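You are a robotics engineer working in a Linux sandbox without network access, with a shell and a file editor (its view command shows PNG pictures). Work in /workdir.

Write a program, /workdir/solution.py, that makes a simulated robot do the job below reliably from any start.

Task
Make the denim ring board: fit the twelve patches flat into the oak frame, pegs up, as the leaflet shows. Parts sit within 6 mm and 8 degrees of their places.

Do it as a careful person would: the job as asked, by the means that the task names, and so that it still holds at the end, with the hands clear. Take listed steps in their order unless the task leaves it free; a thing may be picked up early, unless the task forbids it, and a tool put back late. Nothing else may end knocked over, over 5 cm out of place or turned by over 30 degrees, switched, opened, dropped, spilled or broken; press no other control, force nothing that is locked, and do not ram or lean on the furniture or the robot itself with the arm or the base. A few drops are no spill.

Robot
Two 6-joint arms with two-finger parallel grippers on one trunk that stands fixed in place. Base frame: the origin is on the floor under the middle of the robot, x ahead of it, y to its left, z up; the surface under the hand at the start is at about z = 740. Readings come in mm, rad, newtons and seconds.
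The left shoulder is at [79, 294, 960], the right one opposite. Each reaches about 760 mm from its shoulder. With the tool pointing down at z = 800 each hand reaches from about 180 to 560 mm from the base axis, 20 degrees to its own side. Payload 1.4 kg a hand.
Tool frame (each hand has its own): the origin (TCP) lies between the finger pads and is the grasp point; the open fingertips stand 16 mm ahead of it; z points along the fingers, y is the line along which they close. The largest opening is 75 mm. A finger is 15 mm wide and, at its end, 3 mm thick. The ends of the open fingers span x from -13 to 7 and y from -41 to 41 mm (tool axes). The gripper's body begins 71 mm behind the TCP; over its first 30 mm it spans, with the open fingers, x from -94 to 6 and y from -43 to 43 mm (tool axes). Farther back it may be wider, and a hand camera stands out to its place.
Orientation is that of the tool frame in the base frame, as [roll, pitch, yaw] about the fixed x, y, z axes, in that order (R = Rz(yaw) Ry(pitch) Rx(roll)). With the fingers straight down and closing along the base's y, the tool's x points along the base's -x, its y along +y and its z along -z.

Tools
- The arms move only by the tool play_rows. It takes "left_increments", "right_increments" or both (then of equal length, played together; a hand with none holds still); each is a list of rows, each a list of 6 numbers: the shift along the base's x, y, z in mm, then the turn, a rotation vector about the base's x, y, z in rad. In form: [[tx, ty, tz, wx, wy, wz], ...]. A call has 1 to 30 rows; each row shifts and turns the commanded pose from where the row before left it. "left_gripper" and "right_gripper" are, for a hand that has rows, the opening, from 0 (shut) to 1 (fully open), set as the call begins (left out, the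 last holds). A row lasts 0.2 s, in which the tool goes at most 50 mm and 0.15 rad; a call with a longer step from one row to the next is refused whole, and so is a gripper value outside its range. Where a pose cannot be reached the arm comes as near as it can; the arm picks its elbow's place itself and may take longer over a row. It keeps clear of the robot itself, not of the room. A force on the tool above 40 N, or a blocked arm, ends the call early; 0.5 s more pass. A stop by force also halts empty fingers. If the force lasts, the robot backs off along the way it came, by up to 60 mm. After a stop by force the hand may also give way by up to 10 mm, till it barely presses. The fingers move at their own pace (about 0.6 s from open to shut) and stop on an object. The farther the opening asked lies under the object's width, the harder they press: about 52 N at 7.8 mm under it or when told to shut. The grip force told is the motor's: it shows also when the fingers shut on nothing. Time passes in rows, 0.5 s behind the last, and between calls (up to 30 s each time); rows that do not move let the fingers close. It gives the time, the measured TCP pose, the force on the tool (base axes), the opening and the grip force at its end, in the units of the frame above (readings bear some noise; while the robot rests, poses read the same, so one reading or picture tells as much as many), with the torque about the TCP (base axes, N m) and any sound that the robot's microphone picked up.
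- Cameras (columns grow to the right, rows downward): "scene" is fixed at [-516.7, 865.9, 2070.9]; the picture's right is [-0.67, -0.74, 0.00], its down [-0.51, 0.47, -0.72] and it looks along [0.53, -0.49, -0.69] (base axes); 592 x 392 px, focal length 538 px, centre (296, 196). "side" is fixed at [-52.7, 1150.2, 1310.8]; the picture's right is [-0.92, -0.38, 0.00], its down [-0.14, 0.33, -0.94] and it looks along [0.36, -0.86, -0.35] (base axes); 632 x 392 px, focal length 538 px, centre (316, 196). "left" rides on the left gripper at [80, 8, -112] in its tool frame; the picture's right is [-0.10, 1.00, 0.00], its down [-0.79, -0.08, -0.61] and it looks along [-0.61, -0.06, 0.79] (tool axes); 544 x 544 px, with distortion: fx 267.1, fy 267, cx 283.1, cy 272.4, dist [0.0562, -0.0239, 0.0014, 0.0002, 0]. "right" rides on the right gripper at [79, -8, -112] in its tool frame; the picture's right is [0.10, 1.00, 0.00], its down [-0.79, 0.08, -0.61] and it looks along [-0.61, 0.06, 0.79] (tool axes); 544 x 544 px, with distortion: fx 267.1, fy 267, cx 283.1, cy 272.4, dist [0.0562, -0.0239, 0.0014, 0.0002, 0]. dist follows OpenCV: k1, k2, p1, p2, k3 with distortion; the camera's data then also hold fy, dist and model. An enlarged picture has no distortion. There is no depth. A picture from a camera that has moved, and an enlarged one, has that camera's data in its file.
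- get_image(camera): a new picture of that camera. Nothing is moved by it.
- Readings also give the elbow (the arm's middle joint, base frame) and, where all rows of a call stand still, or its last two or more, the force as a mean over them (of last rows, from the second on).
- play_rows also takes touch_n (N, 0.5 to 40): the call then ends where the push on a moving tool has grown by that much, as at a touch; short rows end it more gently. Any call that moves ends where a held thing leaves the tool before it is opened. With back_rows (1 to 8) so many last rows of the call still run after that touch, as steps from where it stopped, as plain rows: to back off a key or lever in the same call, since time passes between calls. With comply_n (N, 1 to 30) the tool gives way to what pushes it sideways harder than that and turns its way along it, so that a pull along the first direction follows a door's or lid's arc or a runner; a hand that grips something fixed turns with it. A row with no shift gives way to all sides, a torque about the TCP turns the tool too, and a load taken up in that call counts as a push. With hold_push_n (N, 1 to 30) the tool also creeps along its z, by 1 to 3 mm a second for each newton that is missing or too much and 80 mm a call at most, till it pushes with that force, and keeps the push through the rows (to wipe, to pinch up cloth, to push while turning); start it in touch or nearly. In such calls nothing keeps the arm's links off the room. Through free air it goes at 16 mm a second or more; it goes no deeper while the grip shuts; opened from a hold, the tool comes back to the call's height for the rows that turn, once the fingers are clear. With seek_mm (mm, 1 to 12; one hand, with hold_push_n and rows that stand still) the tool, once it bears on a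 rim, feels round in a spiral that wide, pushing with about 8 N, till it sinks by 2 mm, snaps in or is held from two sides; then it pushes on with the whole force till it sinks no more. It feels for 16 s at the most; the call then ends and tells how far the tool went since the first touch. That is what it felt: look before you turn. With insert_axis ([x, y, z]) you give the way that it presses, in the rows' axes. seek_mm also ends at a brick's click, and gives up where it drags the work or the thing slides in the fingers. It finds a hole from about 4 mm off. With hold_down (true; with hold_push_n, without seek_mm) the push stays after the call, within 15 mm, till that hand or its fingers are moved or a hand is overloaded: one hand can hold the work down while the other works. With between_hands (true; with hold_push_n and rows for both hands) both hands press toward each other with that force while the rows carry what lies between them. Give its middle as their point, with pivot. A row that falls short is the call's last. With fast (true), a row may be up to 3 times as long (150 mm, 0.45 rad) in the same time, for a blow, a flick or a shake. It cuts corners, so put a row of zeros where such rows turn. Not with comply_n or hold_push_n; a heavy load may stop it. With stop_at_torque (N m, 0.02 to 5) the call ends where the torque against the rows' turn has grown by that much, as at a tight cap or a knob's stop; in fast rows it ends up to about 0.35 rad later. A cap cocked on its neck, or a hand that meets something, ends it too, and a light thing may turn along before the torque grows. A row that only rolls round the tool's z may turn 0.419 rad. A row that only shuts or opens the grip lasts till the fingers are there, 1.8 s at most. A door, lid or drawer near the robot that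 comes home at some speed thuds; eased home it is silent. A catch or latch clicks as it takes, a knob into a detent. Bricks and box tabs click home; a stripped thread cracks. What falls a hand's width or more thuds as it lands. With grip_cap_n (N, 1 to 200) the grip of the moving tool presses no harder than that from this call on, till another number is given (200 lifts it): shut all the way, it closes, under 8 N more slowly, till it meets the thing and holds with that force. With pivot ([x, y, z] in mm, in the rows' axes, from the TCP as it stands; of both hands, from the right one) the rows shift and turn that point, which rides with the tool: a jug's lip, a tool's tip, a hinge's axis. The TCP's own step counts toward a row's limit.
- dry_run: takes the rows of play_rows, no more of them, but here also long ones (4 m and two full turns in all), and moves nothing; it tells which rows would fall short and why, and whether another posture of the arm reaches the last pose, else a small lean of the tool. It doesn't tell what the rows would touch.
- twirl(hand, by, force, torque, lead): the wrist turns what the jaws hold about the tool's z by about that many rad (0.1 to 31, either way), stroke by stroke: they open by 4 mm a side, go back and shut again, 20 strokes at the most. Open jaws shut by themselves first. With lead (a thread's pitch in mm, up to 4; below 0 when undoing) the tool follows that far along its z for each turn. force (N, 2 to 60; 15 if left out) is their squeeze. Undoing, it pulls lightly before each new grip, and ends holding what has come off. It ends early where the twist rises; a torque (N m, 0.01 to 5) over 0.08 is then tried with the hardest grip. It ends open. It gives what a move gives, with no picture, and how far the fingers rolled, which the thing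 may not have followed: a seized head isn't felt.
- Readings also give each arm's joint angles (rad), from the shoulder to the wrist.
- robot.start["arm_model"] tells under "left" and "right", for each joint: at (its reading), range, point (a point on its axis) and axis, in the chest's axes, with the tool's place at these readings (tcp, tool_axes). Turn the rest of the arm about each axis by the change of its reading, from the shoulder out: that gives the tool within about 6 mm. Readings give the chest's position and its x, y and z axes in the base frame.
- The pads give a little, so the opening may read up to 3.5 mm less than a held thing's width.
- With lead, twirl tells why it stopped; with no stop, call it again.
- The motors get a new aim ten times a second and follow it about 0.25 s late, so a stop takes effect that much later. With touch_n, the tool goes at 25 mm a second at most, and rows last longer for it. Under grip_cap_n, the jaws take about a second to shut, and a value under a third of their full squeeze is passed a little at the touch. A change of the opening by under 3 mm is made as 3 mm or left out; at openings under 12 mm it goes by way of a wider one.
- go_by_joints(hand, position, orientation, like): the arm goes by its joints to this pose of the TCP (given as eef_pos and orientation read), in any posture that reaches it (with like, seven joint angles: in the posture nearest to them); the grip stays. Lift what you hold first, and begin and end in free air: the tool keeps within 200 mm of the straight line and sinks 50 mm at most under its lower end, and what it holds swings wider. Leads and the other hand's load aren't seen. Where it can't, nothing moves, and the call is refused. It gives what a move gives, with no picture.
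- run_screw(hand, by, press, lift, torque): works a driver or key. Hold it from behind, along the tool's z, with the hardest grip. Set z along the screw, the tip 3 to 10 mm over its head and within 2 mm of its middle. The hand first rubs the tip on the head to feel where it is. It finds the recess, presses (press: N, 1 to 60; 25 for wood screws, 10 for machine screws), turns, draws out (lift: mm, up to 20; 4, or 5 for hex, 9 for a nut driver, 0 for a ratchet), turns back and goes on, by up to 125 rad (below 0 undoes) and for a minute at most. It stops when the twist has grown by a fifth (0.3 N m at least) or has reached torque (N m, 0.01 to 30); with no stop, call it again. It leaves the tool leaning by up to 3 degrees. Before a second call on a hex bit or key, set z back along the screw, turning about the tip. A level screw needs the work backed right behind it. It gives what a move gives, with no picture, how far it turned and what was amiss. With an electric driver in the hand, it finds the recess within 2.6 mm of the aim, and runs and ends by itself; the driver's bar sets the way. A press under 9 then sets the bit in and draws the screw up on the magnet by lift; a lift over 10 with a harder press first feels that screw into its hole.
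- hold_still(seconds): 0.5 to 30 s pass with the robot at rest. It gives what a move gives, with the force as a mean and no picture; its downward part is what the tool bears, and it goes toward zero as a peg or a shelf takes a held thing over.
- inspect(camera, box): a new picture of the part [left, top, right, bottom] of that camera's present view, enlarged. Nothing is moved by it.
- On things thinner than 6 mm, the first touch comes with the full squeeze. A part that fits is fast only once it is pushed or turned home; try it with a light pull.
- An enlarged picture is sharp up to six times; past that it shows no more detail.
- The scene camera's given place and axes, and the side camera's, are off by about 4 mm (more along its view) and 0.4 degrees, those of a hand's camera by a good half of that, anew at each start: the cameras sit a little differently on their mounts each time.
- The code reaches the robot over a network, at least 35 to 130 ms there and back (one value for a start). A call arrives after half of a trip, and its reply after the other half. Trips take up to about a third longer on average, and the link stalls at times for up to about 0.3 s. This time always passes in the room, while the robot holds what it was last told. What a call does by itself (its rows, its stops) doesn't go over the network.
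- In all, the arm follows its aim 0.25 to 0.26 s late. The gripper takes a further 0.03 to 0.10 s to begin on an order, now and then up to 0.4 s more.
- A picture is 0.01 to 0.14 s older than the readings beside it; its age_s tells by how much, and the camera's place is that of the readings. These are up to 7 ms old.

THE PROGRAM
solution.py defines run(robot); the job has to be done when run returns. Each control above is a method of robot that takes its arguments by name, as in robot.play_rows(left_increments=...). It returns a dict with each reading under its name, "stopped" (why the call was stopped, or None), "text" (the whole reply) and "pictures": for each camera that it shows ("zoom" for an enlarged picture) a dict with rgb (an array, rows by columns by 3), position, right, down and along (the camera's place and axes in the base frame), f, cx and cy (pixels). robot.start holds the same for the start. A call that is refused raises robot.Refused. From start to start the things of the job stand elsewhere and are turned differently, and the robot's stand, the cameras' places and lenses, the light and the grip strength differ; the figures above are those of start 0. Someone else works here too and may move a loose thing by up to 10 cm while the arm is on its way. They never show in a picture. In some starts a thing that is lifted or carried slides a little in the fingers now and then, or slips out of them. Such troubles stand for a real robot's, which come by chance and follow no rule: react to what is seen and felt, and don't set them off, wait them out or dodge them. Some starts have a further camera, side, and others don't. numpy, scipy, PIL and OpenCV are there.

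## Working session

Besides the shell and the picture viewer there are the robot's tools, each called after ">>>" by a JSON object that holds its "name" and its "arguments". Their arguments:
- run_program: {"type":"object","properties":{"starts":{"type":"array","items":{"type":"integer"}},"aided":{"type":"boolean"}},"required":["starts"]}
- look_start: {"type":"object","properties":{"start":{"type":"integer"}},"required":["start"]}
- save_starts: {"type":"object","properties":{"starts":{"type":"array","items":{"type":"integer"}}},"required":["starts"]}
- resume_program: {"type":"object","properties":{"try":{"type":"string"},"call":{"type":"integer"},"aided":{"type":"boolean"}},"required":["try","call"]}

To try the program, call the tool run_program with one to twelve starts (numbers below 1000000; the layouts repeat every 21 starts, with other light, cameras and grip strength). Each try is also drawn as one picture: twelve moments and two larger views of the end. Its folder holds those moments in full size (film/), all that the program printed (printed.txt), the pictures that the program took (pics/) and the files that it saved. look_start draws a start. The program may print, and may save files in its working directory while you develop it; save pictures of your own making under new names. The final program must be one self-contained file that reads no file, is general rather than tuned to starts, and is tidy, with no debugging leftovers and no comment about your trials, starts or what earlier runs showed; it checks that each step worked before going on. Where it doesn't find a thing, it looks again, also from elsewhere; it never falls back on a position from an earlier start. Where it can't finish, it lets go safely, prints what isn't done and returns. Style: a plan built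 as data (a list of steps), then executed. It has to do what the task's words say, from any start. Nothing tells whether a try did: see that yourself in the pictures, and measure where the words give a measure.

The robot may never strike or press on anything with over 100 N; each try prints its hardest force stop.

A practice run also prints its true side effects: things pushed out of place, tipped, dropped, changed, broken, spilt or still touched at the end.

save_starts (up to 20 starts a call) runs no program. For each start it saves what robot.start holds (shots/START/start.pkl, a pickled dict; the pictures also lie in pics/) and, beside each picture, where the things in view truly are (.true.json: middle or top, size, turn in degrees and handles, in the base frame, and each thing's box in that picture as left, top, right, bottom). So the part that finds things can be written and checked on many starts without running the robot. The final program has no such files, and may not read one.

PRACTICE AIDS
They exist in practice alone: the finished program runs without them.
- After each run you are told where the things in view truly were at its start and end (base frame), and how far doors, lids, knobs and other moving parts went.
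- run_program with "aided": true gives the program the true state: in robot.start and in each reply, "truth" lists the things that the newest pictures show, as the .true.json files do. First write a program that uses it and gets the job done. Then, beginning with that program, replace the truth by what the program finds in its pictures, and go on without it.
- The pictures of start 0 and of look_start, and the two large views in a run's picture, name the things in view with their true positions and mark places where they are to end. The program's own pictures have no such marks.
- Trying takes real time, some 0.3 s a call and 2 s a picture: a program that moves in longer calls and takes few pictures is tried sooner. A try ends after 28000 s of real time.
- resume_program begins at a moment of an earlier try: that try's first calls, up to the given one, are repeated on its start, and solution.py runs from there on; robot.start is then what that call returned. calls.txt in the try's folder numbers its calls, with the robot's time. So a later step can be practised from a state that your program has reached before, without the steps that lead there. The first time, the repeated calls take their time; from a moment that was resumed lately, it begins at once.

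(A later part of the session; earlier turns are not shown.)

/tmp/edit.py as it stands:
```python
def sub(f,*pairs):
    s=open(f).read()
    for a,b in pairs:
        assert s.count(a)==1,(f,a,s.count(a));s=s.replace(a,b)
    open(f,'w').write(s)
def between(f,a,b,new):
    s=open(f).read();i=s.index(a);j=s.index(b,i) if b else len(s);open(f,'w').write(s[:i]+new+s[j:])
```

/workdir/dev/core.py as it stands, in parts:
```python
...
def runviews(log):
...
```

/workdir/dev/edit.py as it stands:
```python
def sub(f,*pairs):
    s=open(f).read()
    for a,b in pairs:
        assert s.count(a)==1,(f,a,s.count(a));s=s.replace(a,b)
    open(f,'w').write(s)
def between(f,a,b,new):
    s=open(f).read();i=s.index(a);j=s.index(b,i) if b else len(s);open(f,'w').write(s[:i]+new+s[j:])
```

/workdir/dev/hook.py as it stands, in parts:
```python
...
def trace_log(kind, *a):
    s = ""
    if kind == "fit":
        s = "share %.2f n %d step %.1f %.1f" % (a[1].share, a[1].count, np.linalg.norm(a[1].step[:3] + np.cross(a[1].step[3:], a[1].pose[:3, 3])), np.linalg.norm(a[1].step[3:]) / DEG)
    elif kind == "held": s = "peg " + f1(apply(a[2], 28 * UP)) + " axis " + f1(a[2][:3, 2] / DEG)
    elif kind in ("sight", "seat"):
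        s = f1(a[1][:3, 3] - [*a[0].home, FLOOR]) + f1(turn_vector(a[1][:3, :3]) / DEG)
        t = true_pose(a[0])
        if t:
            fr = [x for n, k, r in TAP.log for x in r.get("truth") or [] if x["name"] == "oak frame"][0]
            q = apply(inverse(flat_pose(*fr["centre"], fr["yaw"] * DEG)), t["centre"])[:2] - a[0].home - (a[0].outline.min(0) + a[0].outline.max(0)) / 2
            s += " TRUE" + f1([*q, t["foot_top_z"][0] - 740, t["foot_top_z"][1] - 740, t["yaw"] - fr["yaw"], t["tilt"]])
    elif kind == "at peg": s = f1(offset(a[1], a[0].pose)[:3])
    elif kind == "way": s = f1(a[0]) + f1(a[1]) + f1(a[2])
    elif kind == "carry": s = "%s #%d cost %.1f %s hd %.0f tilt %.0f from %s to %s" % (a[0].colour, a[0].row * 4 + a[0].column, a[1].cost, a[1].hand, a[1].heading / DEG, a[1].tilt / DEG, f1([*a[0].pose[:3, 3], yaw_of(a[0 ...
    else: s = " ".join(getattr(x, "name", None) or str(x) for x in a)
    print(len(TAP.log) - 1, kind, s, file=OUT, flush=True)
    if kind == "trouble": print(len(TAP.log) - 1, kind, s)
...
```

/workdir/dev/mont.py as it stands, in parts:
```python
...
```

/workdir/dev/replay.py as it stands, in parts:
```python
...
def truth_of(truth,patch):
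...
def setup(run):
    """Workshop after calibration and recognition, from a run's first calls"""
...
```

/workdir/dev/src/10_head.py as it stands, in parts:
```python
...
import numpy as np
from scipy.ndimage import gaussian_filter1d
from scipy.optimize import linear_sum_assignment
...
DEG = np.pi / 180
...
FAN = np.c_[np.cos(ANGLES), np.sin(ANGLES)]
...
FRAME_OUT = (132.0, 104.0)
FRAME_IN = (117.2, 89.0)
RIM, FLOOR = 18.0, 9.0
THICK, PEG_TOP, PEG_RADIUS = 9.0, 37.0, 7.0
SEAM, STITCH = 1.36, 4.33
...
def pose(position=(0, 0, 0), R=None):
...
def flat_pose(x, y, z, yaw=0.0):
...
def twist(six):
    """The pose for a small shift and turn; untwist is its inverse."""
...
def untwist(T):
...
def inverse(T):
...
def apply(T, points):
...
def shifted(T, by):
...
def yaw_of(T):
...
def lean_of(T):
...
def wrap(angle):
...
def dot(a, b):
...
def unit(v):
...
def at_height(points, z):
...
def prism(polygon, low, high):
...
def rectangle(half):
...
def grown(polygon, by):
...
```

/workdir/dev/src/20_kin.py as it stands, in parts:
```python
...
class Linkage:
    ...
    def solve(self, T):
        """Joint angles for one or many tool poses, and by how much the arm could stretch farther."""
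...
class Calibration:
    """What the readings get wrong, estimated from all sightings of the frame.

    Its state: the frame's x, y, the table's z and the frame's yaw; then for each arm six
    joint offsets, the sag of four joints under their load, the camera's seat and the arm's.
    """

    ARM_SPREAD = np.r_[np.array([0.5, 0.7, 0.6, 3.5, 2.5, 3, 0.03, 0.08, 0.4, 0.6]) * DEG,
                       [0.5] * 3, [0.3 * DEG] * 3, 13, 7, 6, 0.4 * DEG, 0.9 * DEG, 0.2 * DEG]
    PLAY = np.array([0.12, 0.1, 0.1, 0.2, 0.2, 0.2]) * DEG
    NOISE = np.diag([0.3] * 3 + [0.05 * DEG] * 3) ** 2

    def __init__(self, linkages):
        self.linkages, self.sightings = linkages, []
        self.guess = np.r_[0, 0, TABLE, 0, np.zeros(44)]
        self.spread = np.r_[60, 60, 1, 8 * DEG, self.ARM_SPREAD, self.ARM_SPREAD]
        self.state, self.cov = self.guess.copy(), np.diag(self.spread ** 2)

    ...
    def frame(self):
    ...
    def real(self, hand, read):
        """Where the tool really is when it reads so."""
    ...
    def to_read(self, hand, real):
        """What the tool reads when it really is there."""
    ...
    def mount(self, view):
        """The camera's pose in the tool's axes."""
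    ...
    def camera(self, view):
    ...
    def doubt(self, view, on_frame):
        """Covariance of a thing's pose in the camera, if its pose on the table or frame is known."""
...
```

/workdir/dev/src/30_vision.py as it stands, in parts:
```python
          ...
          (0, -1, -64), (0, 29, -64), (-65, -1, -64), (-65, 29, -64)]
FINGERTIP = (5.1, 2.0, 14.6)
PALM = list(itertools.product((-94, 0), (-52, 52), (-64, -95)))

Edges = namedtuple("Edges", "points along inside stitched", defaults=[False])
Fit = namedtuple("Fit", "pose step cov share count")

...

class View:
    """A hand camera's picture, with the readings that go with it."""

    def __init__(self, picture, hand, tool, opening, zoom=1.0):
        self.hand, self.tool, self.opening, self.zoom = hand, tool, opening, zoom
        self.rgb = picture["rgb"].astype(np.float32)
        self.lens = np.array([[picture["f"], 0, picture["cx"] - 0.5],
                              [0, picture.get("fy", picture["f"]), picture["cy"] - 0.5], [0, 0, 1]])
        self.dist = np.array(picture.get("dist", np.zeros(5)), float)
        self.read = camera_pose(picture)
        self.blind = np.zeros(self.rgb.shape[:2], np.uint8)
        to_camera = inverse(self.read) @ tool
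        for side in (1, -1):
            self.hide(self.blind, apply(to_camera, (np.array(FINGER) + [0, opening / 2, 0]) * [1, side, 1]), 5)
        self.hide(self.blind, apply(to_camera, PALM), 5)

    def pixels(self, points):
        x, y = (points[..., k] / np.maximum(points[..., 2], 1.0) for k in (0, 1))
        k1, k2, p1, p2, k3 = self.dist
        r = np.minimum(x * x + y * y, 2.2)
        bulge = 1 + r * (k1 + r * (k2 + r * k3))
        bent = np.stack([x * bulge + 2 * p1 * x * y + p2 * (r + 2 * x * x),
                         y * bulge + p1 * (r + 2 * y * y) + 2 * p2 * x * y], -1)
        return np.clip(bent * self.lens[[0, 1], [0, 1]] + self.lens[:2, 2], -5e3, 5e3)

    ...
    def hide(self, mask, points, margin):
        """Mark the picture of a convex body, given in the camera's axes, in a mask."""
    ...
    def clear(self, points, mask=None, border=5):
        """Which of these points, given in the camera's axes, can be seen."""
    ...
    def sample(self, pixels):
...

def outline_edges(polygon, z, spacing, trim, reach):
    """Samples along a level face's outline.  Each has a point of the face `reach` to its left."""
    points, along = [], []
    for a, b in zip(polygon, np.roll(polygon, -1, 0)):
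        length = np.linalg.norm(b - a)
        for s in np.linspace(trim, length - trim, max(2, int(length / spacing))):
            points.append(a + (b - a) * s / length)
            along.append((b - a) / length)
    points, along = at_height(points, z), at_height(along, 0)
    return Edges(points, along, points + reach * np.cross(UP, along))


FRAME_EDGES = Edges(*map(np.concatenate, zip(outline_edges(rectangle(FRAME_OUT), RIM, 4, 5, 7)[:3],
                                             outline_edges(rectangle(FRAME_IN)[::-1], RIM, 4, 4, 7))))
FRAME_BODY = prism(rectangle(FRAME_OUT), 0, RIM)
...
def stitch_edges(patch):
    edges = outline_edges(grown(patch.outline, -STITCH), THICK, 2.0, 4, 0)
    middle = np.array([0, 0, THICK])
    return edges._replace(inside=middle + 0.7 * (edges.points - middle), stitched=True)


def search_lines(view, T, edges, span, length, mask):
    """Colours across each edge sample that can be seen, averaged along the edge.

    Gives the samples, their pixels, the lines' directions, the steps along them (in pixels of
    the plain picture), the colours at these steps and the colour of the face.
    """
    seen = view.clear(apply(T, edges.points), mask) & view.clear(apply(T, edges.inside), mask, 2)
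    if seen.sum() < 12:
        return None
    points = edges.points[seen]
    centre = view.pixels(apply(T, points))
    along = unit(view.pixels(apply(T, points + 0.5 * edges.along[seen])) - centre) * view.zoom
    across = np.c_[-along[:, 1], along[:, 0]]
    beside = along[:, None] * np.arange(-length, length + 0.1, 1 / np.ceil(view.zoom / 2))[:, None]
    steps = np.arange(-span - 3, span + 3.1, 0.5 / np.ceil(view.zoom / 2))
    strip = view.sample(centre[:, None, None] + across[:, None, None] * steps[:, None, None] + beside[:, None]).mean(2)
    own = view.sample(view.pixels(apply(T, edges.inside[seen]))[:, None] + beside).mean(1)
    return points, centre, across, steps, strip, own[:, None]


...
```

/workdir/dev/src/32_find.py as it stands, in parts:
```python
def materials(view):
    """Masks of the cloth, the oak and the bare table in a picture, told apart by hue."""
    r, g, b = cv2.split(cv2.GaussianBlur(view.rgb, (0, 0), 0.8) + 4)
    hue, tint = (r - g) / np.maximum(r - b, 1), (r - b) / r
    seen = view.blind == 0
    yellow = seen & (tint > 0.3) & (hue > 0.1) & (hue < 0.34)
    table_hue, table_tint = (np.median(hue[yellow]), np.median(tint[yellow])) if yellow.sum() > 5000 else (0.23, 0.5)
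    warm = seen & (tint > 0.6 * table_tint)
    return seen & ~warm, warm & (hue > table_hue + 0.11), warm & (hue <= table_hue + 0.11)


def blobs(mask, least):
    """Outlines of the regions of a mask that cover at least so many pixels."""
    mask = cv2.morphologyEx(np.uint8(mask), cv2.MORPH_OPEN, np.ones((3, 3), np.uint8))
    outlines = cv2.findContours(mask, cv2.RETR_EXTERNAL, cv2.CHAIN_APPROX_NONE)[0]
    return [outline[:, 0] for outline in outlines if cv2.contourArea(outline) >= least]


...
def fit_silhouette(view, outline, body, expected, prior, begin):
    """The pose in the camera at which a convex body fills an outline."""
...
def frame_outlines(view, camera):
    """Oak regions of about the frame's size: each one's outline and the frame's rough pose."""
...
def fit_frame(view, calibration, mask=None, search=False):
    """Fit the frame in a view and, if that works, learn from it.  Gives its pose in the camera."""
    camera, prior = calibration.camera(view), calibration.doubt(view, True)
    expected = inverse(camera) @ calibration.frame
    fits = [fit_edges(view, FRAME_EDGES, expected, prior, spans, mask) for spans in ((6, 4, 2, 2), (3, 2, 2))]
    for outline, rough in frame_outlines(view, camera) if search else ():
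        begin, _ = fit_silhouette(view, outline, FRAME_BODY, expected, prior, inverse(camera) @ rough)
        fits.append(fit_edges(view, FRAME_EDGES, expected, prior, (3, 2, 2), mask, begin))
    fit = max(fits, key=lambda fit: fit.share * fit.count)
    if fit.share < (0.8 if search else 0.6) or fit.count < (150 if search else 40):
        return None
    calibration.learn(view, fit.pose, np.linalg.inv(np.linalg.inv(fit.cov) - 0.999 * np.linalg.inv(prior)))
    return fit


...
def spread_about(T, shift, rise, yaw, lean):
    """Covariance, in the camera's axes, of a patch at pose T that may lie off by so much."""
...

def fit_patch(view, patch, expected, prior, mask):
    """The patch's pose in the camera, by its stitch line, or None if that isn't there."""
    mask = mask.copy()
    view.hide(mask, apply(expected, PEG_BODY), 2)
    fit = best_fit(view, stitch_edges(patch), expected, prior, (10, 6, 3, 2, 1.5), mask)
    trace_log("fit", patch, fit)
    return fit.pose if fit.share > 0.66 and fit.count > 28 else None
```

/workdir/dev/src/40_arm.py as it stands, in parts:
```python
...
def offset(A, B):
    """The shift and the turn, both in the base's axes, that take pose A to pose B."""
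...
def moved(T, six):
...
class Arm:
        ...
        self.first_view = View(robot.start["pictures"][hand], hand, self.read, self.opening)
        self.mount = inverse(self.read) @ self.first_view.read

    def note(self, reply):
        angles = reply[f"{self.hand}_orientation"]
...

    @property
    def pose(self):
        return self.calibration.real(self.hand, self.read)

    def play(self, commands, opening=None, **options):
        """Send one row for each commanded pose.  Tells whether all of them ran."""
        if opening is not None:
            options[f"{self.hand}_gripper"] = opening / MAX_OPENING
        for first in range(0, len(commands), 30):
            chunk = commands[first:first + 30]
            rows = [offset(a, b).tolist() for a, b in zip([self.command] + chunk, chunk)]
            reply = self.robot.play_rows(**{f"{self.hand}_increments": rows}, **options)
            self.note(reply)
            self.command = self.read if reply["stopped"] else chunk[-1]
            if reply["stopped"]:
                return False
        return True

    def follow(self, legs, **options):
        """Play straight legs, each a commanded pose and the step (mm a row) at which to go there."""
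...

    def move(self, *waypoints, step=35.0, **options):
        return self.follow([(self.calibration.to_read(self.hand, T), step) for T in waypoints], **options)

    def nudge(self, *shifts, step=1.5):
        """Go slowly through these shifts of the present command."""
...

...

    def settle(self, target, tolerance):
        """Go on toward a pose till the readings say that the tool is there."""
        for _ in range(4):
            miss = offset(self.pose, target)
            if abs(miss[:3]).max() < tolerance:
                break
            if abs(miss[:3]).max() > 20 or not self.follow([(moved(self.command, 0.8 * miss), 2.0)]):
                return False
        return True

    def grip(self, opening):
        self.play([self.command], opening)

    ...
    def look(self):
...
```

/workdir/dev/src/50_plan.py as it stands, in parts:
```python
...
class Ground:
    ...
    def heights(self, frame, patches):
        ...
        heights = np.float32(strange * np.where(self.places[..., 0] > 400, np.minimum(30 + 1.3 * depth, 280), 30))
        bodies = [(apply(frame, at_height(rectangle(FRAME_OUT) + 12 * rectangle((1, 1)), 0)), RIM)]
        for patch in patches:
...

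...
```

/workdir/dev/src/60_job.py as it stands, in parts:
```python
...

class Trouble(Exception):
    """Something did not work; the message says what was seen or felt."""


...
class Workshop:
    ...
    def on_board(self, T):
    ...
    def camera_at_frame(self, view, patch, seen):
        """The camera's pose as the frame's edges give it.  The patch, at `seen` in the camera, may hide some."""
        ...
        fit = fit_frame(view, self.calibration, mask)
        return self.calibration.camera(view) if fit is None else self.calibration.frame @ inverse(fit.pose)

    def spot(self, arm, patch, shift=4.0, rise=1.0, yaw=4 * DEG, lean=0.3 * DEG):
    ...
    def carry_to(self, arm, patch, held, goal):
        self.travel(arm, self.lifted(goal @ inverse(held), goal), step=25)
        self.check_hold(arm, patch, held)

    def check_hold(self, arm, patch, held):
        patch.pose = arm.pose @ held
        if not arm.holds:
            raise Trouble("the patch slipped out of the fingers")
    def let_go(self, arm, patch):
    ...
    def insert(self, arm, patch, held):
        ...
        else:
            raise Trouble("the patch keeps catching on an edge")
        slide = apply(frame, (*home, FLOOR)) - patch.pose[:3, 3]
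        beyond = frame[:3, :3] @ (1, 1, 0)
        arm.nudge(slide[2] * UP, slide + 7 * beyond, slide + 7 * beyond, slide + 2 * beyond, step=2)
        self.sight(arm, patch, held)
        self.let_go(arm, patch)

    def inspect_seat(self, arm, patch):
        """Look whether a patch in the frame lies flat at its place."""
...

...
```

View /workdir/tmp/m.png

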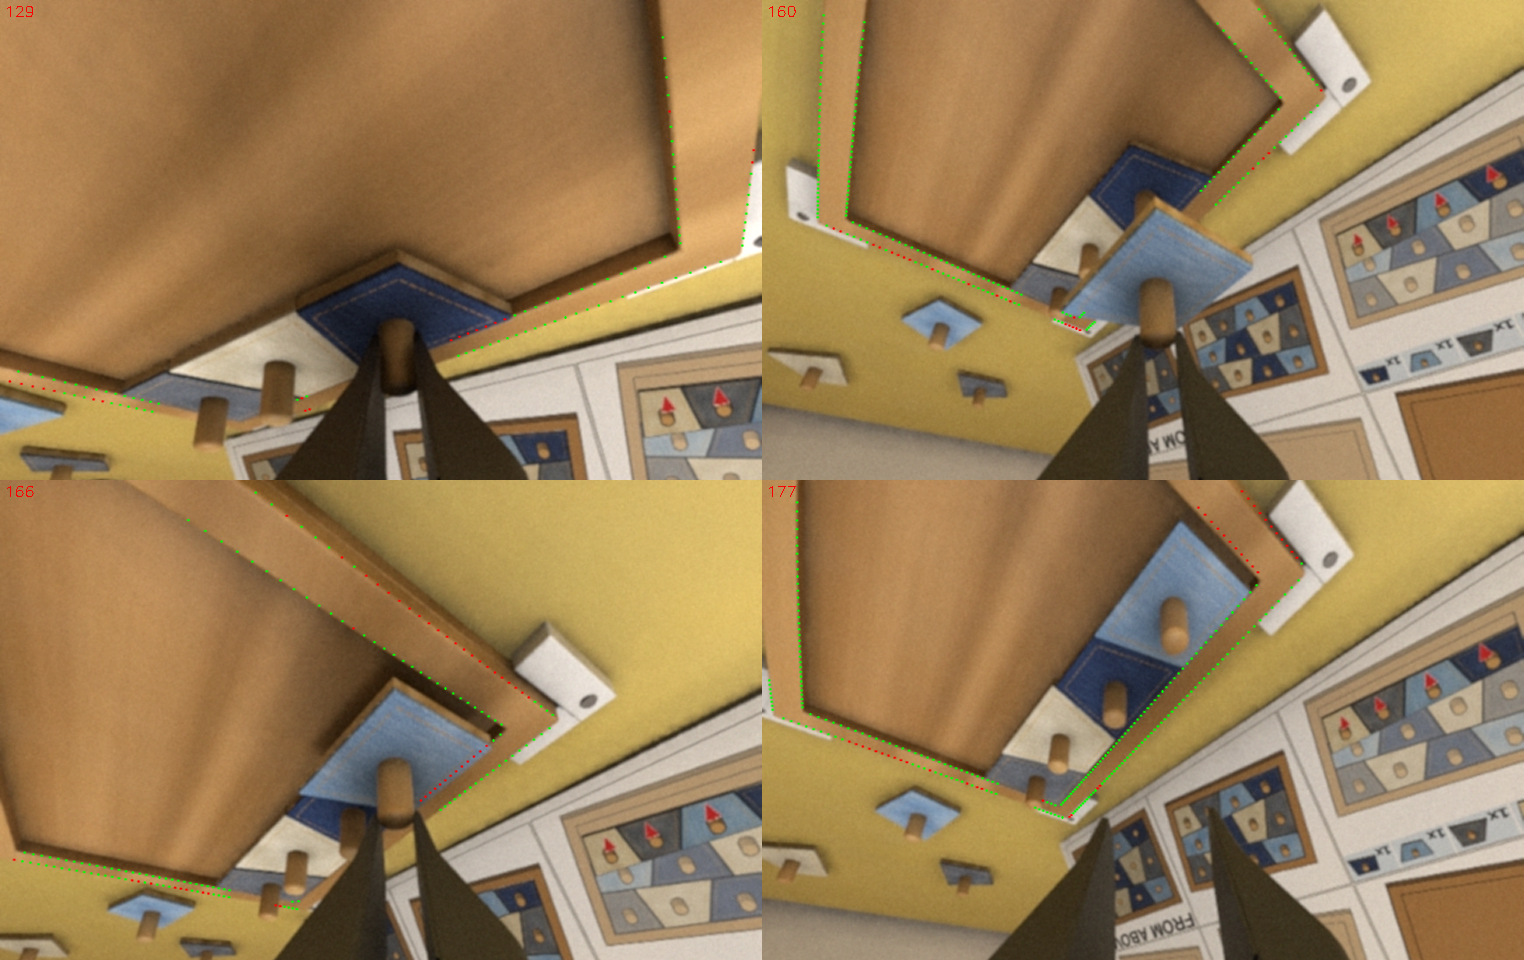

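```bash
cd /workdir/dev; python3 - <<'EOF'
from edit import *
between('src/30_vision.py','def search_lines',None,'''def border_signal(strip, own, pitch):
    """High where the face's colour ends: the first step away from it counts most."""
    change = np.linalg.norm(strip - own, axis=2) / (np.linalg.norm(own, axis=2) + 40)
    slope = gaussian_filter1d(change, 0.8 / pitch, axis=1, order=1, mode="nearest") / pitch
    return slope, slope * np.exp(-np.maximum(change - 1.5 * slope, 0) / 0.4)


def stitch_signal(strip, own, pitch):
    """High where a thin orange line runs with the face's own cloth on both sides."""
    def warmth(colours):
        return (colours[..., 0] - colours[..., 2]) / (colours[..., 0] + colours[..., 2] + 40)

    line = gaussian_filter1d(warmth(strip) - warmth(own), 0.3 / pitch, axis=1, mode="nearest")
    left, right = (np.roll(line, side * round(1.4 / pitch), 1) for side in (1, -1))
    ridge = line - (left + right) / 2
    return ridge, ridge * np.exp(-((left - right) / 0.06) ** 2 - ((left + right) / 0.3) ** 2)


class Probes:
    """Search lines across the edges of a thing at pose T in the camera, `span` to either side.

    Distances along them are in pixels of the plain picture, also in an enlarged one.
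    """

    def __init__(self, view, edges, T, span, mask):
        seen = view.clear(apply(T, edges.points), mask) & view.clear(apply(T, edges.inside), mask, 2)
        self.view, self.points = view, edges.points[seen]
        if len(self.points) < 16:
            return
        self.centre = view.pixels(apply(T, self.points))
        along = view.pixels(apply(T, self.points + SPACING * edges.along[seen])) - self.centre
        self.weight = np.minimum(np.linalg.norm(along, axis=1) / (4 * np.sqrt(view.zoom)), 1)
        along = unit(along)
        self.across = np.c_[-along[:, 1], along[:, 0]]
        self.pitch, length, signal = (0.25, 3, stitch_signal) if edges.stitched else (0.5, 2, border_signal)
        self.steps = np.arange(-span - 3, span + 3.1, self.pitch)
        beside = view.zoom * along[:, None] * np.arange(-length, length + 0.1, 2 * self.pitch)[:, None]
        lines = self.centre[:, None] + view.zoom * self.across[:, None] * self.steps[:, None]
        own = view.sample(view.pixels(apply(T, edges.inside[seen]))[:, None] + beside).mean(1)
        self.signal, self.worth = signal(view.sample(lines[:, :, None] + beside[:, None]).mean(2), own[:, None], self.pitch)
        self.worth[:, abs(self.steps) > span + 0.6] = 0

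    def offsets(self, T):
        """Where on its line each sample lies if the thing is at T."""
        return dot(self.view.pixels(apply(T, self.points)) - self.centre, self.across) / self.view.zoom

    def jacobian(self, T):
        pull = np.stack([self.offsets(shifted(T, 0.01 * e)) - self.offsets(T) for e in np.eye(3)], 1) / 0.01
        return np.c_[pull, np.cross(apply(T, self.points), pull)]

    def peaks(self):
        """On each line, where the worthiest peak is, and its worth."""
        before, here, after = self.signal[:, :-2], self.signal[:, 1:-1], self.signal[:, 2:]
        worth = self.worth[:, 1:-1] * ((here >= before) & (here > after))
        best = np.arange(len(here)), (worth * np.exp(-2 * (self.steps[1:-1] / self.steps[-1]) ** 2)).argmax(1)
        nearer = 0.5 * (before - after)[best] / np.minimum((before - 2 * here + after)[best], -1e-9)
        return self.steps[1:-1][best[1]] + self.pitch * np.clip(nearer, -1, 1), worth[best]

    def vote(self, T, prior, dice):
        """The pose within the prior that most lines agree on, found by ever narrower sampling."""
        merit = np.clip(self.worth / 0.04, 0, 1) * self.weight[:, None]
        root = np.linalg.cholesky(prior)
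        J, lines = self.jacobian(T) @ root / self.pitch, np.arange(len(merit))
        guesses = 1.3 * dice.normal(size=(3000, 6))
        for blur in (4, 2.5, 1.5, 1, 0.6):
            wide = gaussian_filter1d(maximum_filter1d(merit, 1 + 2 * round(blur / self.pitch / 2)), blur / self.pitch / 2)
            columns = np.clip(np.round(guesses @ J.T).astype(int) + len(self.steps) // 2, 0, len(self.steps) - 1)
            best = guesses[np.argsort(0.15 * dot(guesses, guesses) - wide[lines, columns].sum(1))[:60]]
            pairs = best[dice.integers(60, size=(3, 1200))]
            guesses = np.r_[best, pairs[0] + 0.35 * (pairs[1] - pairs[2]) + 0.02 * blur * dice.normal(size=(1200, 6))]
        return twist(root @ best[0]) @ T


def refine(view, edges, begin, expected, prior, mask=None, spans=(3, 2, 1.5)):
    """The pose in the camera at which the edges meet the picture, given a Gaussian prior on it."""
    T, stiffness, sharpness = begin, np.linalg.inv(prior), 0.4 if edges.stitched else 0.8
    for span in spans:
        probes = Probes(view, edges, T, span, mask)
        if len(probes.points) < 16:
            return Fit(expected, prior, 0.0, 0.0)
        found, worth = probes.peaks()
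        for scale in (span, span / 2, span / 4):
            miss, J = probes.offsets(T) - found, probes.jacobian(T)
            weight = probes.weight * np.clip(worth / 0.03, 0, 1) / (1 + (miss / max(scale, 0.75 * sharpness)) ** 2) ** 2
            weight /= sharpness ** 2
            normal = J.T @ (J * weight[:, None]) + stiffness
            T = twist(-np.linalg.solve(normal, J.T @ (weight * miss) + stiffness @ untwist(T @ inverse(expected)))) @ T
    count = probes.weight[(abs(probes.offsets(T) - found) < sharpness) & (worth > 0.01)].sum()
    return Fit(T, np.linalg.inv(normal), count / probes.weight.sum(), count)


def best_fit(view, edges, expected, prior, mask, span=22, tries=4):
    """Search the whole prior for the edges, anew from the best pose so far until they fit well."""
    dice, best = np.random.default_rng(0), refine(view, edges, expected, expected, prior, mask)
    for attempt in range(tries):
        begin = best.pose if attempt % 2 else expected
        probes = Probes(view, edges, begin, span, mask)
        if best.share > 0.95 or len(probes.points) < 16:
            break
        fit = refine(view, edges, probes.vote(begin, prior, dice), expected, prior, mask)
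        best = max(best, fit, key=lambda fit: fit.share * fit.count)
    return best
''')
sub('src/30_vision.py',('"pose step cov share count"','"pose cov share count"'),
("def outline_edges(polygon, z, spacing, trim, reach):","def outline_edges(polygon, z, trim, reach):"),
("max(2, int(length / spacing))","max(2, round((length - 2 * trim) / SPACING) + 1)"),
("RIM, 4, 5, 7)","RIM, 4, 7)"),("RIM, 4, 4, 7)","RIM, 3, 7)"),("THICK, 2.0, 4, 0)","THICK, 4, 0)"),
("FINGERTIP = ","SPACING = 2.0\nFINGERTIP = "))
sub('src/10_head.py',("import gaussian_filter1d","import gaussian_filter1d, maximum_filter1d"))
sub('src/20_kin.py',("[0.12, 0.1, 0.1, 0.2, 0.2, 0.2]","[0.22, 0.16, 0.2, 0.25, 0.22, 0.22]"))
between('src/32_find.py','    fits = [fit_edges','    calibration.learn','''    fits = [refine(view, FRAME_EDGES, expected, expected, prior, mask, (6, 4, 2, 2)) if search
            else best_fit(view, FRAME_EDGES, expected, 3 * prior, mask)]
    for outline, rough in frame_outlines(view, camera) if search else ():
        begin, _ = fit_silhouette(view, outline, FRAME_BODY, expected, prior, inverse(camera) @ rough)
        fits.append(refine(view, FRAME_EDGES, begin, expected, prior, mask))
    fit = max(fits, key=lambda fit: fit.share * fit.count)
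    trace_log("frame", fit)
    if fit.share < (0.8 if search else 0.6) or fit.count < (80 if search else 40):
        return None
    prior = prior if search else 3 * prior
''')
sub('src/32_find.py',("expected, prior, (10, 6, 3, 2, 1.5), mask)","expected, prior, mask)"),("fit.count > 28","fit.count > 22"))
sub('hook.py',('''        s = "share %.2f n %d step %.1f %.1f" % (a[1].share, a[1].count, np.linalg.norm(a[1].step[:3] + np.cross(a[1].step[3:], a[1].pose[:3, 3])), np.linalg.norm(a[1].step[3:]) / DEG)
''','''        s = "share %.2f n %d" % (a[1].share, a[1].count)
    elif kind == "frame": s = "share %.2f n %d" % (a[0].share, a[0].count)
'''))
EOF
cat > t21.py <<'EOF'
from replay import *
import core,sys,time
run=sys.argv[1]
log,shop,r=setup(run);cal=shop.calibration;print(len(cal.sightings),cal.state[:4])
V={v.call:v for v in runviews(log)}
calls=[(int(l.split()[0]),l.split()[1]) for l in open(f'/workdir/runs/{run}/trace.txt') if l.split()[1] in('sight','seat')]
rng=np.random.default_rng(0)
for c,k in calls:
    v=V[c];cam=cal.camera(v);exp=inverse(cam)@cal.frame;prior=cal.doubt(v,True)
    mask=v.blind.copy()
    for t in v.truth:
        if 'denim' in t['name']:
            T=inverse(cam)@flat_pose(*t['centre'][:2],t['foot_top_z'][0],t['yaw']*DEG);v.hide(mask,apply(T,prism(12*FAN[::9],9,37)),3)
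            if t['foot_top_z'][0]>753: v.hide(mask,apply(T,prism(rectangle(np.array(t['size'][:2])/2),0,9)),3)
    t0=time.time();f=best_fit(v,FRAME_EDGES,exp,3*prior,mask);dt=time.time()-t0
    tool=lambda f:cal.frame@inverse(f.pose)@inverse(cal.mount(v));E=[]
    for n in range(8):
        g=best_fit(v,FRAME_EDGES,twist(np.linalg.cholesky(prior)@rng.normal(size=6)*2)@f.pose,3*prior,mask);E.append(np.linalg.norm((tool(g)-tool(f))[:3,3]))
    print(c,k,'%.2f %3d %s'%(f.share,f.count,(tool(f)-cal.real(v.hand,v.tool))[:3,3].round(1)),'%.1fs'%dt,np.round(E,1))
EOF
python3 t21.py 010_start9
```

```text
19 [516.62 -16.7  739.94  -1.56]
61 sight 0.95 186 [-0.2 -0.9  0.3] 0.0s [ 0.4  1.3 17.7  0.5  1.   0.7  1.4 14.5]
63 sight 0.88 187 [ 0.3 -0.6  0.1] 0.4s [14.5  8.8  3.7 14.7  0.4 15.4 10.2  0.3]
66 sight 0.87 201 [-0.2 -0.8  0. ] 0.3s [ 1.1  0.4 12.8  7.3  1.3  0.8  1.6 13.9]
68 sight 0.87 201 [ 0.2  0.4 -0.7] 0.4s [10.7  1.6  2.7  0.5 16.9  8.5  2.7 10.7]
72 seat 0.98 235 [-0.2 -1.4 -0.1] 0.0s [ 7.6  8.7  0.4  9.4  0.8  1.   0.1 16.9]
96 sight 0.94 192 [ 0.4  1.8 -1.9] 0.3s [ 0.4  9.   9.9  9.2  0.7 15.5 11.2 13.9]
98 sight 0.89 171 [-0.3  2.9 -1.6] 0.2s [ 5.8  6.8 15.5  5.5  7.8  6.4  0.4  7.5]
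101 sight 0.88 185 [ 0.2  2.4 -2. ] 0.2s [ 0.3  5.2 10.7  0.5 10.3  1.9  4.9  7.5]
103 sight 0.84 180 [ 0.3  3.9 -2.5] 0.3s [ 0.7  0.7  8.7 10.3  1.6  0.3 17.   0.4]
107 seat 0.90 223 [ 0.1  4.4 -2.9] 0.4s [ 0.3  0.8  7.2  0.5 10.3  9.1  0.7  9. ]
120 sight 0.95 181 [ 0.7  0.8 -1.9] 0.2s [ 0.3  0.4  1.1 12.8  0.4  1.  14.   1.3]
122 sight 0.90 179 [-0.2 -0.8 -2.1] 0.2s [14.9  0.1  0.   0.2  0.2  5.7  0.   0.6]
124 sight 0.89 173 [ 0.7  0.5 -2. ] 0.2s [ 0.4  0.7  5.6  0.9 10.1  0.7  9.  13.9]
127 sight 0.89 186 [ 0.4  0.2 -1.9] 0.2s [ 9.8  0.3 10.7  0.9  7.5  0.5 15.9  8.2]
129 sight 0.87 166 [ 0.3  1.6 -2.1] 0.2s [ 7.6  0.9  6.2 14.1  8.  14.3  0.3 10.6]
133 seat 0.91 232 [ 0.2  1.3 -3.3] 0.3s [ 0.7 13.1  0.5  9.4  1.2  9.1  9.3  0.3]
160 sight 0.57 136 [-0.4  7.2 -2.8] 0.4s [ 4.2  1.7 10.4  2.3  4.2  2.   1.5  4.2]
162 sight 0.78 165 [ 1.6  0.3 -2.6] 0.3s [ 0.4  1.7  1.1  1.5  2.3 11.3  1.2 11.1]
164 sight 0.83 200 [ 2.2 -0.7 -2.8] 0.3s [ 0.7  1.6  1.5  1.4  1.5  1.1 13.5  1.6]
166 sight 0.78 188 [ 1.5 -0.3 -3.8] 0.3s [ 2.8  2.6  2.2  0.9  7.6 14.8  2.3  3.3]
168 sight 0.79 178 [ 1.5  0.4 -3.6] 0.2s [21.8  2.   2.  14.4  0.8 20.6  5.   2.8]
171 sight 0.77 183 [ 1.8 -0.6 -3.6] 0.3s [ 1.9  8.4  3.9  0.9  1.9 16.3  7.1 18.3]
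173 sight 0.80 180 [-0.2 -2.6 -4.1] 0.3s [1.5 0.6 1.5 4.1 2.4 2.7 0.4 1.5]
177 seat 0.74 202 [ -3.8 -12.2  -4.5] 0.5s [ 0.4  1.4  0.6 17.3  1.2  1.1  0.8  0.7]
```

```bash
cd /workdir/dev; python3 - <<'EOF'
from edit import *
between('src/30_vision.py','def border_signal','def stitch_signal','''def border_signal(strip, pitch, view):
    """High where the rim's oak gives way to something else, or to oak in the shade."""
    smooth = gaussian_filter1d(strip, 0.8 / pitch, axis=1, mode="nearest")
    face, beyond = (np.roll(smooth, side * round(1.5 / pitch), 1) for side in (1, -1))
    slope = gaussian_filter1d(strip, 0.8 / pitch, axis=1, order=1, mode="nearest") / pitch
    slope = np.linalg.norm(slope * (1.3, 1.3, 1) - 0.5 * slope.mean(2, keepdims=True), axis=2)
    slope /= np.linalg.norm(face + beyond, axis=2) / 2 + 40
    lighter = beyond[..., 0] > face[..., 0]
    return slope, slope * view.oak(face) * (1 - view.oak(beyond) * lighter)


''')
between('src/30_vision.py','def stitch_signal','class Probes','''def stitch_signal(strip, pitch, view):
    """High where a thin orange line runs with like cloth on both sides."""
    warmth = (strip[..., 0] - strip[..., 2]) / (strip[..., 0] + strip[..., 2] + 40)
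    line = gaussian_filter1d(warmth, 0.3 / pitch, axis=1, mode="nearest")
    left, right = (np.roll(line, side * round(1.4 / pitch), 1) for side in (1, -1))
    ridge = line - (left + right) / 2
    cloth = hue_and_tint(np.roll(strip, round(1.4 / pitch), 1))[1] < 0.75 * view.table_tint
    return ridge, ridge * cloth * np.exp(-((left - right) / 0.06) ** 2)


''')
sub('src/30_vision.py',
("        own = view.sample(view.pixels(apply(T, edges.inside[seen]))[:, None] + beside).mean(1)\n",""),
(".mean(2), own[:, None], self.pitch)",".mean(2), self.pitch, view)"),
(" & view.clear(apply(T, edges.inside), mask, 2)",""),
('"points along inside stitched", defaults=[False])','"points along stitched")'),
("class View:",'''def hue_and_tint(colours):
    """How red rather than yellow these colours are, and how far from grey."""
    r, g, b = np.moveaxis(colours + 4, -1, 0)
    return (r - g) / np.maximum(r - b, 1), (r - b) / r


class View:'''),
('''apply(to_camera, PALM), 5)
''','''apply(to_camera, PALM), 5)
        hue, tint = hue_and_tint(cv2.blur(self.rgb, (3, 3))[::3, ::3])
        yellow = (self.blind[::3, ::3] == 0) & (tint > 0.3) & (hue > 0.1) & (hue < 0.34)
        self.table_hue, self.table_tint = np.median([hue[yellow], tint[yellow]], 1) if yellow.sum() > 550 else (0.23, 0.5)

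    def oak(self, colours):
        """From 0 to 1, how much these colours look like oak."""
        hue, tint = hue_and_tint(colours)
        return np.clip((hue - self.table_hue - 0.04) / 0.1, 0, 1) * np.clip(tint / self.table_tint / 0.3 - 1.3, 0, 1)
'''))
between('src/30_vision.py','def outline_edges','def border_signal','''def outline_edges(polygons, z, stitched):
    """Samples along the sides of level polygons.  What they bound lies to their left."""
    points, along = [], []
    for polygon in polygons:
        for a, b in zip(polygon, np.roll(polygon, -1, 0)):
            for s in np.arange(3.5, np.linalg.norm(b - a) - 3.5, SPACING):
                points.append(a + s * unit(b - a))
                along.append(unit(b - a))
    return Edges(at_height(points, z), at_height(along, 0), stitched)


def stitch_edges(patch):
    return outline_edges([grown(patch.outline, -STITCH)], THICK, True)


FRAME_EDGES = outline_edges([rectangle(FRAME_OUT), rectangle(FRAME_IN)[::-1]], RIM, False)
FRAME_BODY = prism(rectangle(FRAME_OUT), 0, RIM)
PEG_BODY = prism(PEG_RADIUS * FAN[::9], THICK, PEG_TOP)


''')
between('src/32_find.py','    r, g, b = cv2.split(cv2.Gauss','def blobs','''    hue, tint = hue_and_tint(cv2.GaussianBlur(view.rgb, (0, 0), 0.8))
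    seen, warm, red = view.blind == 0, tint > 0.6 * view.table_tint, hue > view.table_hue + 0.11
    return seen & ~warm, seen & warm & red, seen & warm & ~red


''')
EOF
sed -i 's/^    print(c,k,/    print(c,k,"%.2f %.2f"%(v.table_hue,v.table_tint),np.sqrt(np.diag(prior)[:3]).round(1),/' t21.py; python3 t21.py 010_start9
```

```text
19 [516.45 -16.73 739.95  -1.56]
61 sight 0.24 0.50 [2.  1.8 1.5] 0.94 185 [-0.3 -0.9  0.3] 0.3s [0.3 1.3 0.6 0.5 1.  0.7 1.5 0.8]
63 sight 0.25 0.51 [2.  1.8 1.6] 0.90 193 [ 0.4 -0.5 -0.1] 0.3s [0.9 0.2 0.4 1.3 0.4 1.  1.5 0.3]
66 sight 0.25 0.52 [2.1 1.9 1.6] 0.90 211 [ 0.3 -0.6 -0.4] 0.4s [1.2 0.5 0.4 1.6 1.3 0.9 1.5 1.3]
68 sight 0.26 0.52 [2.1 1.9 1.6] 0.87 203 [ 0.5  0.6 -1. ] 0.4s [1.2 1.3 2.4 0.4 0.5 1.1 0.1 1.2]
72 seat 0.25 0.51 [2.  1.8 1.5] 0.97 240 [-0.  -1.3 -0.3] 0.0s [0.1 0.7 0.5 0.2 0.7 0.9 0.2 2.1]
96 sight 0.20 0.43 [2.  1.9 1.3] 0.91 187 [ 0.4  1.6 -2.1] 0.3s [0.3 0.4 0.1 0.6 0.8 1.2 0.2 1.2]
98 sight 0.21 0.43 [2.1 2.  1.4] 0.87 181 [ 0.3  2.7 -2.1] 0.3s [0.9 0.2 1.6 0.5 0.6 0.5 0.7 0.5]
101 sight 0.22 0.42 [2.1 2.  1.4] 0.86 188 [ 0.6  2.4 -2.3] 0.3s [0.6 1.1 1.1 0.5 0.4 0.6 0.8 1.2]
103 sight 0.22 0.42 [2.1 2.  1.4] 0.82 180 [ 0.   3.9 -2.8] 0.3s [0.8 0.8 0.2 0.8 1.5 0.7 0.1 0.4]
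107 seat 0.22 0.44 [2.  1.9 1.4] 0.90 228 [ 0.2  4.3 -3.2] 0.3s [0.3 0.6 0.5 0.5 0.7 0.1 0.7 1.1]
120 sight 0.29 0.53 [2.1 1.8 1.2] 0.97 189 [ 0.7  0.9 -2.1] 0.0s [0.3 0.4 1.  0.1 0.3 0.8 0.6 1. ]
122 sight 0.29 0.53 [2.1 1.9 1.3] 0.90 186 [-0.2 -0.7 -2.3] 0.2s [0.4 0.2 0.  0.2 0.2 0.8 0.  0.7]
124 sight 0.29 0.53 [2.1 1.9 1.3] 0.91 186 [ 0.8  0.6 -2.2] 0.5s [0.4 0.7 0.7 0.9 0.2 0.7 0.4 0.2]
127 sight 0.29 0.52 [2.1 1.9 1.3] 0.88 191 [ 1.   0.4 -2.4] 0.2s [1.  0.4 0.1 0.8 0.8 0.4 0.5 0.6]
129 sight 0.29 0.54 [2.2 2.  1.2] 0.85 173 [ 0.2  1.6 -2.3] 0.2s [0.2 0.8 0.1 0.2 0.8 0.3 0.4 0.3]
133 seat 0.29 0.54 [2.1 1.9 1.2] 0.96 248 [ 0.4  1.4 -3.6] 0.1s [0.6 0.5 0.5 0.4 1.  1.1 0.3 0.3]
160 sight 0.29 0.54 [1.8 1.6 1.4] 0.96 242 [-2.3  3.9 -4.8] 0.1s [0.6 0.2 0.4 0.7 0.2 0.3 0.  0.5]
162 sight 0.28 0.52 [1.8 1.8 1.5] 0.81 192 [ 1.1  0.5 -2.2] 0.3s [0.8 1.3 0.6 1.1 1.7 0.7 0.8 2. ]
164 sight 0.28 0.52 [1.8 1.8 1.5] 0.83 208 [ 1.3 -0.3 -1.9] 0.3s [0.2 1.2 0.9 0.7 0.9 0.3 0.7 1. ]
166 sight 0.28 0.52 [1.8 1.8 1.5] 0.77 198 [-0.   0.1 -2.4] 0.4s [0.9 3.  2.4 0.7 0.2 0.  1.1 1. ]
168 sight 0.28 0.52 [1.8 1.8 1.5] 0.91 217 [ 0.8  0.7 -3. ] 0.3s [1.1 1.5 1.5 0.7 0.5 1.9 2.4 2.2]
171 sight 0.28 0.52 [1.8 1.9 1.5] 0.90 223 [ 1.4 -0.2 -3.3] 0.3s [1.2 1.3 2.8 0.9 1.2 1.3 0.8 2.1]
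173 sight 0.28 0.52 [1.9 1.9 1.5] 0.89 212 [-0.5 -2.2 -4.1] 0.3s [0.9 1.5 0.7 1.7 1.  1.7 1.2 0.6]
177 seat 0.29 0.54 [1.8 1.7 1.4] 0.91 262 [-2.3  5.8 -4.5] 0.5s [0.5 0.4 0.4 0.7 0.5 0.4 0.4 0.5]
```

```bash
cd /workdir/dev; python3 - <<'EOF'
from edit import *
sub('src/30_vision.py',('''    slope /= np.linalg.norm(face + beyond, axis=2) / 2 + 40
    lighter = beyond[..., 0] > face[..., 0]
    return slope, slope * view.oak(face) * (1 - view.oak(beyond) * lighter)''','''    light, lighter = np.linalg.norm(face + beyond, axis=2) / 2 + 40, beyond[..., 0] > face[..., 0]
    return slope, slope / light * view.oak(face) * (1 - view.oak(beyond) * lighter)'''),
("weight /= sharpness ** 2","weight /= (sharpness / 2) ** 2"))
EOF
cat > t22.py <<'EOF'
from replay import *
import core,sys,time
run=sys.argv[1]
log,shop,r=setup(run);cal=shop.calibration
V={v.call:v for v in runviews(log)};rng=np.random.default_rng(0)
L=[l.split() for l in open(f'/workdir/runs/{run}/trace.txt')];E=[]
fr=[x for n,k,r in log for x in r.get("truth") or [] if x["name"]=="oak frame"][0];F=flat_pose(*fr['centre'][:2],740,fr['yaw']*DEG)
for l in L:
    if l[1]=='carry': p=shop.patches[int(l[3][1:])]
    c=int(l[0])
    if l[1] in('sight','seat') and c-1 in V and V[c-1].zoom>1.1:
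        z,v=V[c-1],V[c];cam=cal.camera(v);t=truth_of(v.truth,p)
        TB=inverse(F)@flat_pose(*t['centre'][:2],t['centre'][2]-18.5,t['yaw']*DEG)@flat_pose(*-(p.outline.min(0)+p.outline.max(0))/2,0)
        exp=inverse(cam)@cal.frame@TB;prior=spread_about(exp,4,4,4*DEG,3*DEG)
        S=fit_patch(z,p,exp,prior,z.blind);mask=v.blind.copy();ok=0
        for n in range(6):
            g=fit_patch(z,p,twist(np.linalg.cholesky(prior)@rng.normal(size=6))@S,prior,z.blind);ok+=g is not None and np.linalg.norm((g-S)[:3,3])<1.5
        v.hide(mask,apply(S,PEG_BODY),3)
        if TB[2,3]>13:v.hide(mask,apply(S,prism(p.outline,0,9)),3)
        for t in v.truth:
            if 'denim' in t['name']: v.hide(mask,apply(inverse(cam)@cal.frame@inverse(F)@flat_pose(*t['centre'][:2],t['foot_top_z'][0],0),prism(11*FAN[::9],9,37)),3)
        f=best_fit(v,FRAME_EDGES,inverse(cam)@cal.frame,3*cal.doubt(v,True),mask);B=inverse(f.pose)@S
        e=np.r_[(B-TB)[:3,3],wrap(yaw_of(B)-yaw_of(TB))/DEG,lean_of(B)/DEG];E.append(e);print(c,l[1],'%.2f'%f.share,e.round(1),ok)
print(np.mean(E,0),np.std(E,0))
EOF
python3 t22.py 010_start9
```

```text
61 sight 0.96 [ 0.3  0.8 -0.1  0.3  0.5] 6
66 sight 0.90 [-0.2  1.2 -0.5  0.2  0.3] 6
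72 seat 0.98 [-0.6  1.  -1.1 -0.3  0.1] 6
96 sight 0.96 [-0.6 -0.1  0.4 -0.3  0.6] 6
101 sight 0.86 [-0.9  1.7 -1.2 -0.4  0.2] 6
107 seat 0.93 [-0.9  0.4 -0.1 -0.2  0.1] 6
120 sight 0.98 [-0.2  1.7 -0.8  0.   0.2] 6
127 sight 0.89 [ 0.   2.1 -0.9 -0.3  0.6] 6
133 seat 0.98 [ 0.5  1.6  0.3 -0.2  0.4] 6
160 sight 0.97 [0.9 0.4 0.  0.1 2.1] 6
171 sight 0.93 [ 1.6  2.6 -2.6 -0.1  0.5] 6
177 seat 0.93 [ 0.4  0.4 -0.8 -0.1  0.3] 6
[ 0.02  1.15 -0.62 -0.11  0.52] [0.74 0.8  0.79 0.2  0.52]
```

```bash
cd /workdir/dev; cat >> t22.py <<'EOF'
EOF
python3 - <<'EOF'
s=open('t22.py').read()
s=s.replace("e.round(1),ok)","""e.round(1),ok)
        P=Probes(v,FRAME_EDGES,f.pose,2.5,mask);fo,w=P.peaks();q=P.points;o=''
        for name,m in (('Ro',q[:,0]==132),('Ri',q[:,0]==FRAME_IN[0]),('Lo',q[:,0]==-132),('Li',q[:,0]==-FRAME_IN[0]),('Fo',q[:,1]==104),('Fi',q[:,1]==FRAME_IN[1]),('No',q[:,1]==-104),('Ni',q[:,1]==-FRAME_IN[1])):
            m=m&(w>.02)
            if m.sum()>5:o+=' %s %d %.2f'%(name,m.sum(),np.median(fo[m]))
        print('      cam',inverse(f.pose)[:3,3].round(),o)""").replace("range(6)","range(0)")
open('t23.py','w').write(s)
EOF
python3 t23.py 010_start9
```

```text
61 sight 0.96 [ 0.3  0.8 -0.1  0.3  0.5] 0
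      cam [164. -60. 140.]  Ro 51 0.07 Ri 51 -0.03 Lo 42 0.19 Li 50 0.23 Fo 80 0.07 Fi 69 0.10
66 sight 0.90 [-0.2  1.2 -0.5  0.2  0.3] 0
      cam [165. -55.  84.]  Ro 58 -0.01 Ri 62 -0.07 Lo 31 0.36 Li 46 0.12 Fo 56 0.04 Fi 75 0.13
72 seat 0.98 [-0.6  1.  -1.1 -0.3  0.1] 0
      cam [173. -53. 130.]  Ro 55 0.03 Ri 54 -0.07 Lo 32 0.27 Li 48 0.19 Fo 112 0.04 Fi 95 0.10
96 sight 0.96 [-0.6 -0.1  0.4 -0.3  0.6] 0
      cam [120. -46. 153.]  Ro 27 0.34 Ri 27 0.13 Lo 63 0.26 Li 68 0.09 Fo 60 -0.06 Fi 30 -0.16
101 sight 0.86 [-0.9  1.7 -1.2 -0.4  0.2] 0
      cam [119. -44.  97.]  Ro 42 0.18 Ri 42 0.29 Lo 63 0.35 Li 63 0.26 Fo 35 -0.24 Fi 37 -0.28
107 seat 0.93 [-0.9  0.4 -0.1 -0.2  0.1] 0
      cam [124. -39. 139.]  Ro 30 0.38 Ri 30 0.12 Lo 63 0.30 Li 66 0.15 Fo 88 0.02 Fi 58 0.02
120 sight 0.98 [-0.2  1.7 -0.8  0.   0.2] 0
      cam [-102.  -45.  150.]  Ro 28 0.28 Ri 45 0.16 Lo 26 0.25 Li 23 0.26 Fo 74 -0.03 Fi 58 0.02
127 sight 0.89 [ 0.   2.1 -0.9 -0.3  0.6] 0
      cam [-105.  -43.   95.]  Ro 28 0.23 Ri 39 0.10 Lo 38 0.05 Li 39 0.15 Fo 50 0.13 Fi 44 -0.03
133 seat 0.98 [ 0.5  1.6  0.3 -0.2  0.4] 0
      cam [-97. -37. 144.]  Ro 30 0.29 Ri 42 0.15 Lo 23 0.18 Li 21 0.34 Fo 117 -0.02 Fi 84 -0.02
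160 sight 0.97 [0.9 0.4 0.  0.1 2.1] 0
      cam [-161.  -32.  245.]  Ro 72 0.09 Ri 66 0.19 Lo 27 0.44 Li 29 0.24 Fo 49 0.11 Fi 38 0.09 No 71 -0.21 Ni 70 -0.07
171 sight 0.93 [ 1.6  2.6 -2.6 -0.1  0.5] 0
      cam [-181.  -16.  122.]  Ro 50 0.53 Ri 65 0.17 Lo 63 0.16 Li 66 0.35 Fo 36 0.04 Fi 23 -0.09
177 seat 0.93 [ 0.4  0.4 -0.8 -0.1  0.3] 0
      cam [-166.  -19.  226.]  Ro 65 0.17 Ri 71 0.26 Lo 25 0.82 Li 26 0.28 Fo 120 0.01 Fi 114 0.05 No 17 0.34 Ni 70 0.03
[ 0.02  1.15 -0.62 -0.11  0.52] [0.74 0.8  0.79 0.2  0.52]
```

```bash
cd /workdir/dev; python3 - <<'EOF'
from edit import *
between('src/40_arm.py','    def move(self','    def nudge','''    @property
    def lag(self):
        return np.linalg.norm(self.command[:3, 3] - self.read[:3, 3])

    def move(self, *waypoints, step=35.0, **options):
        """Go through free air.  Tells whether the tool got there."""
        for _ in range(2):
            if not self.follow([(self.calibration.to_read(self.hand, T), step) for T in waypoints], **options):
                return False
            if self.lag < 11:
                return True
            # An arm that falls short takes its next rows from where it is.
            self.command, waypoints = self.read, waypoints[-1:]
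        return False

''')
between('src/40_arm.py','    def settle(self','    def grip','''    def settle(self, target, tolerance):
        """Go on toward a pose till the readings say that the tool is there, or nearly."""
        for _ in range(4):
            miss = offset(self.pose, target)
            if abs(miss[:3]).max() < tolerance or self.lag > 13:
                break
            if not self.follow([(moved(self.command, 0.8 * miss), 2.0)]):
                return False
        return abs(offset(self.pose, target)[:3]).max() < 4

''')
sub('src/50_plan.py',("        bodies = [(apply(frame, at_height(rectangle(FRAME_OUT) + 12 * rectangle((1, 1)), 0)), RIM)]",
"        bodies = [TRUNK_BEAM, (apply(frame, at_height(rectangle(FRAME_OUT) + rectangle((12, 12)), 0)), RIM)]"),
("\nCarry = ","TRUNK_BEAM = rectangle((175, 430)), 135\n\nCarry = "))
J='src/60_job.py'
between(J,"        slide = apply(frame, (*home, FLOOR))","    def inspect_seat",'''        slide = apply(frame, (*home, FLOOR)) - patch.pose[:3, 3]
        arm.nudge(*[slide + frame[:3, :3] @ (*beyond, 0) for beyond in PUSHES], step=2)
        self.check_hold(arm, patch, held)
        self.let_go(arm, patch)
        patch.pose = frame @ flat_pose(*home, FLOOR)

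''')
sub(J,("\n\nclass Trouble","""# Cloth grips, so a patch is pushed home against one side at a time: how far past its place to aim.
PUSHES = [(6, -2), (1, 6), (6, 1), (1, 5), (1, 1)]


class Trouble"""),
("        self.check_hold(arm, patch, held)\n        view = arm.look()\n        back = inverse(self.calibration.mount(view))\n        tool = self.camera_at_frame(view, patch, back @ held) @ back\n",
"""        self.check_hold(arm, patch, held)
        view = arm.look()
        back = inverse(self.calibration.mount(view))
        tool = self.camera_at_frame(view, patch, back @ held) @ back
"""),
("        return self.calibration.camera(view) if fit is None else self.calibration.frame @ inverse(fit.pose)\n",
"""        camera = self.calibration.camera(view) if fit is None else self.calibration.frame @ inverse(fit.pose)
        # A patch that is as good as on the floor is on it, which pins down its distance.
        ray = (camera @ seen - camera)[:3, 3]
        rise = self.on_board(camera @ seen)[2, 3] - FLOOR
        return shifted(camera, -ray * rise / ray[2]) if -3 < rise < 1.2 else camera
"""))
sub('hook.py',('elif kind == "frame": s = "share %.2f n %d" % (a[0].share, a[0].count)','''elif kind == "frame":
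        if a[0].share > .8: return
        s = "share %.2f n %d" % (a[0].share, a[0].count)'''),
('''        s = "share %.2f n %d" % (a[1].share, a[1].count)
''','''        if a[1].share > .9: return
        s = "share %.2f n %d" % (a[1].share, a[1].count)
'''))
EOF
./build.sh hook.py
```

```text
1463 ../solution.py
```

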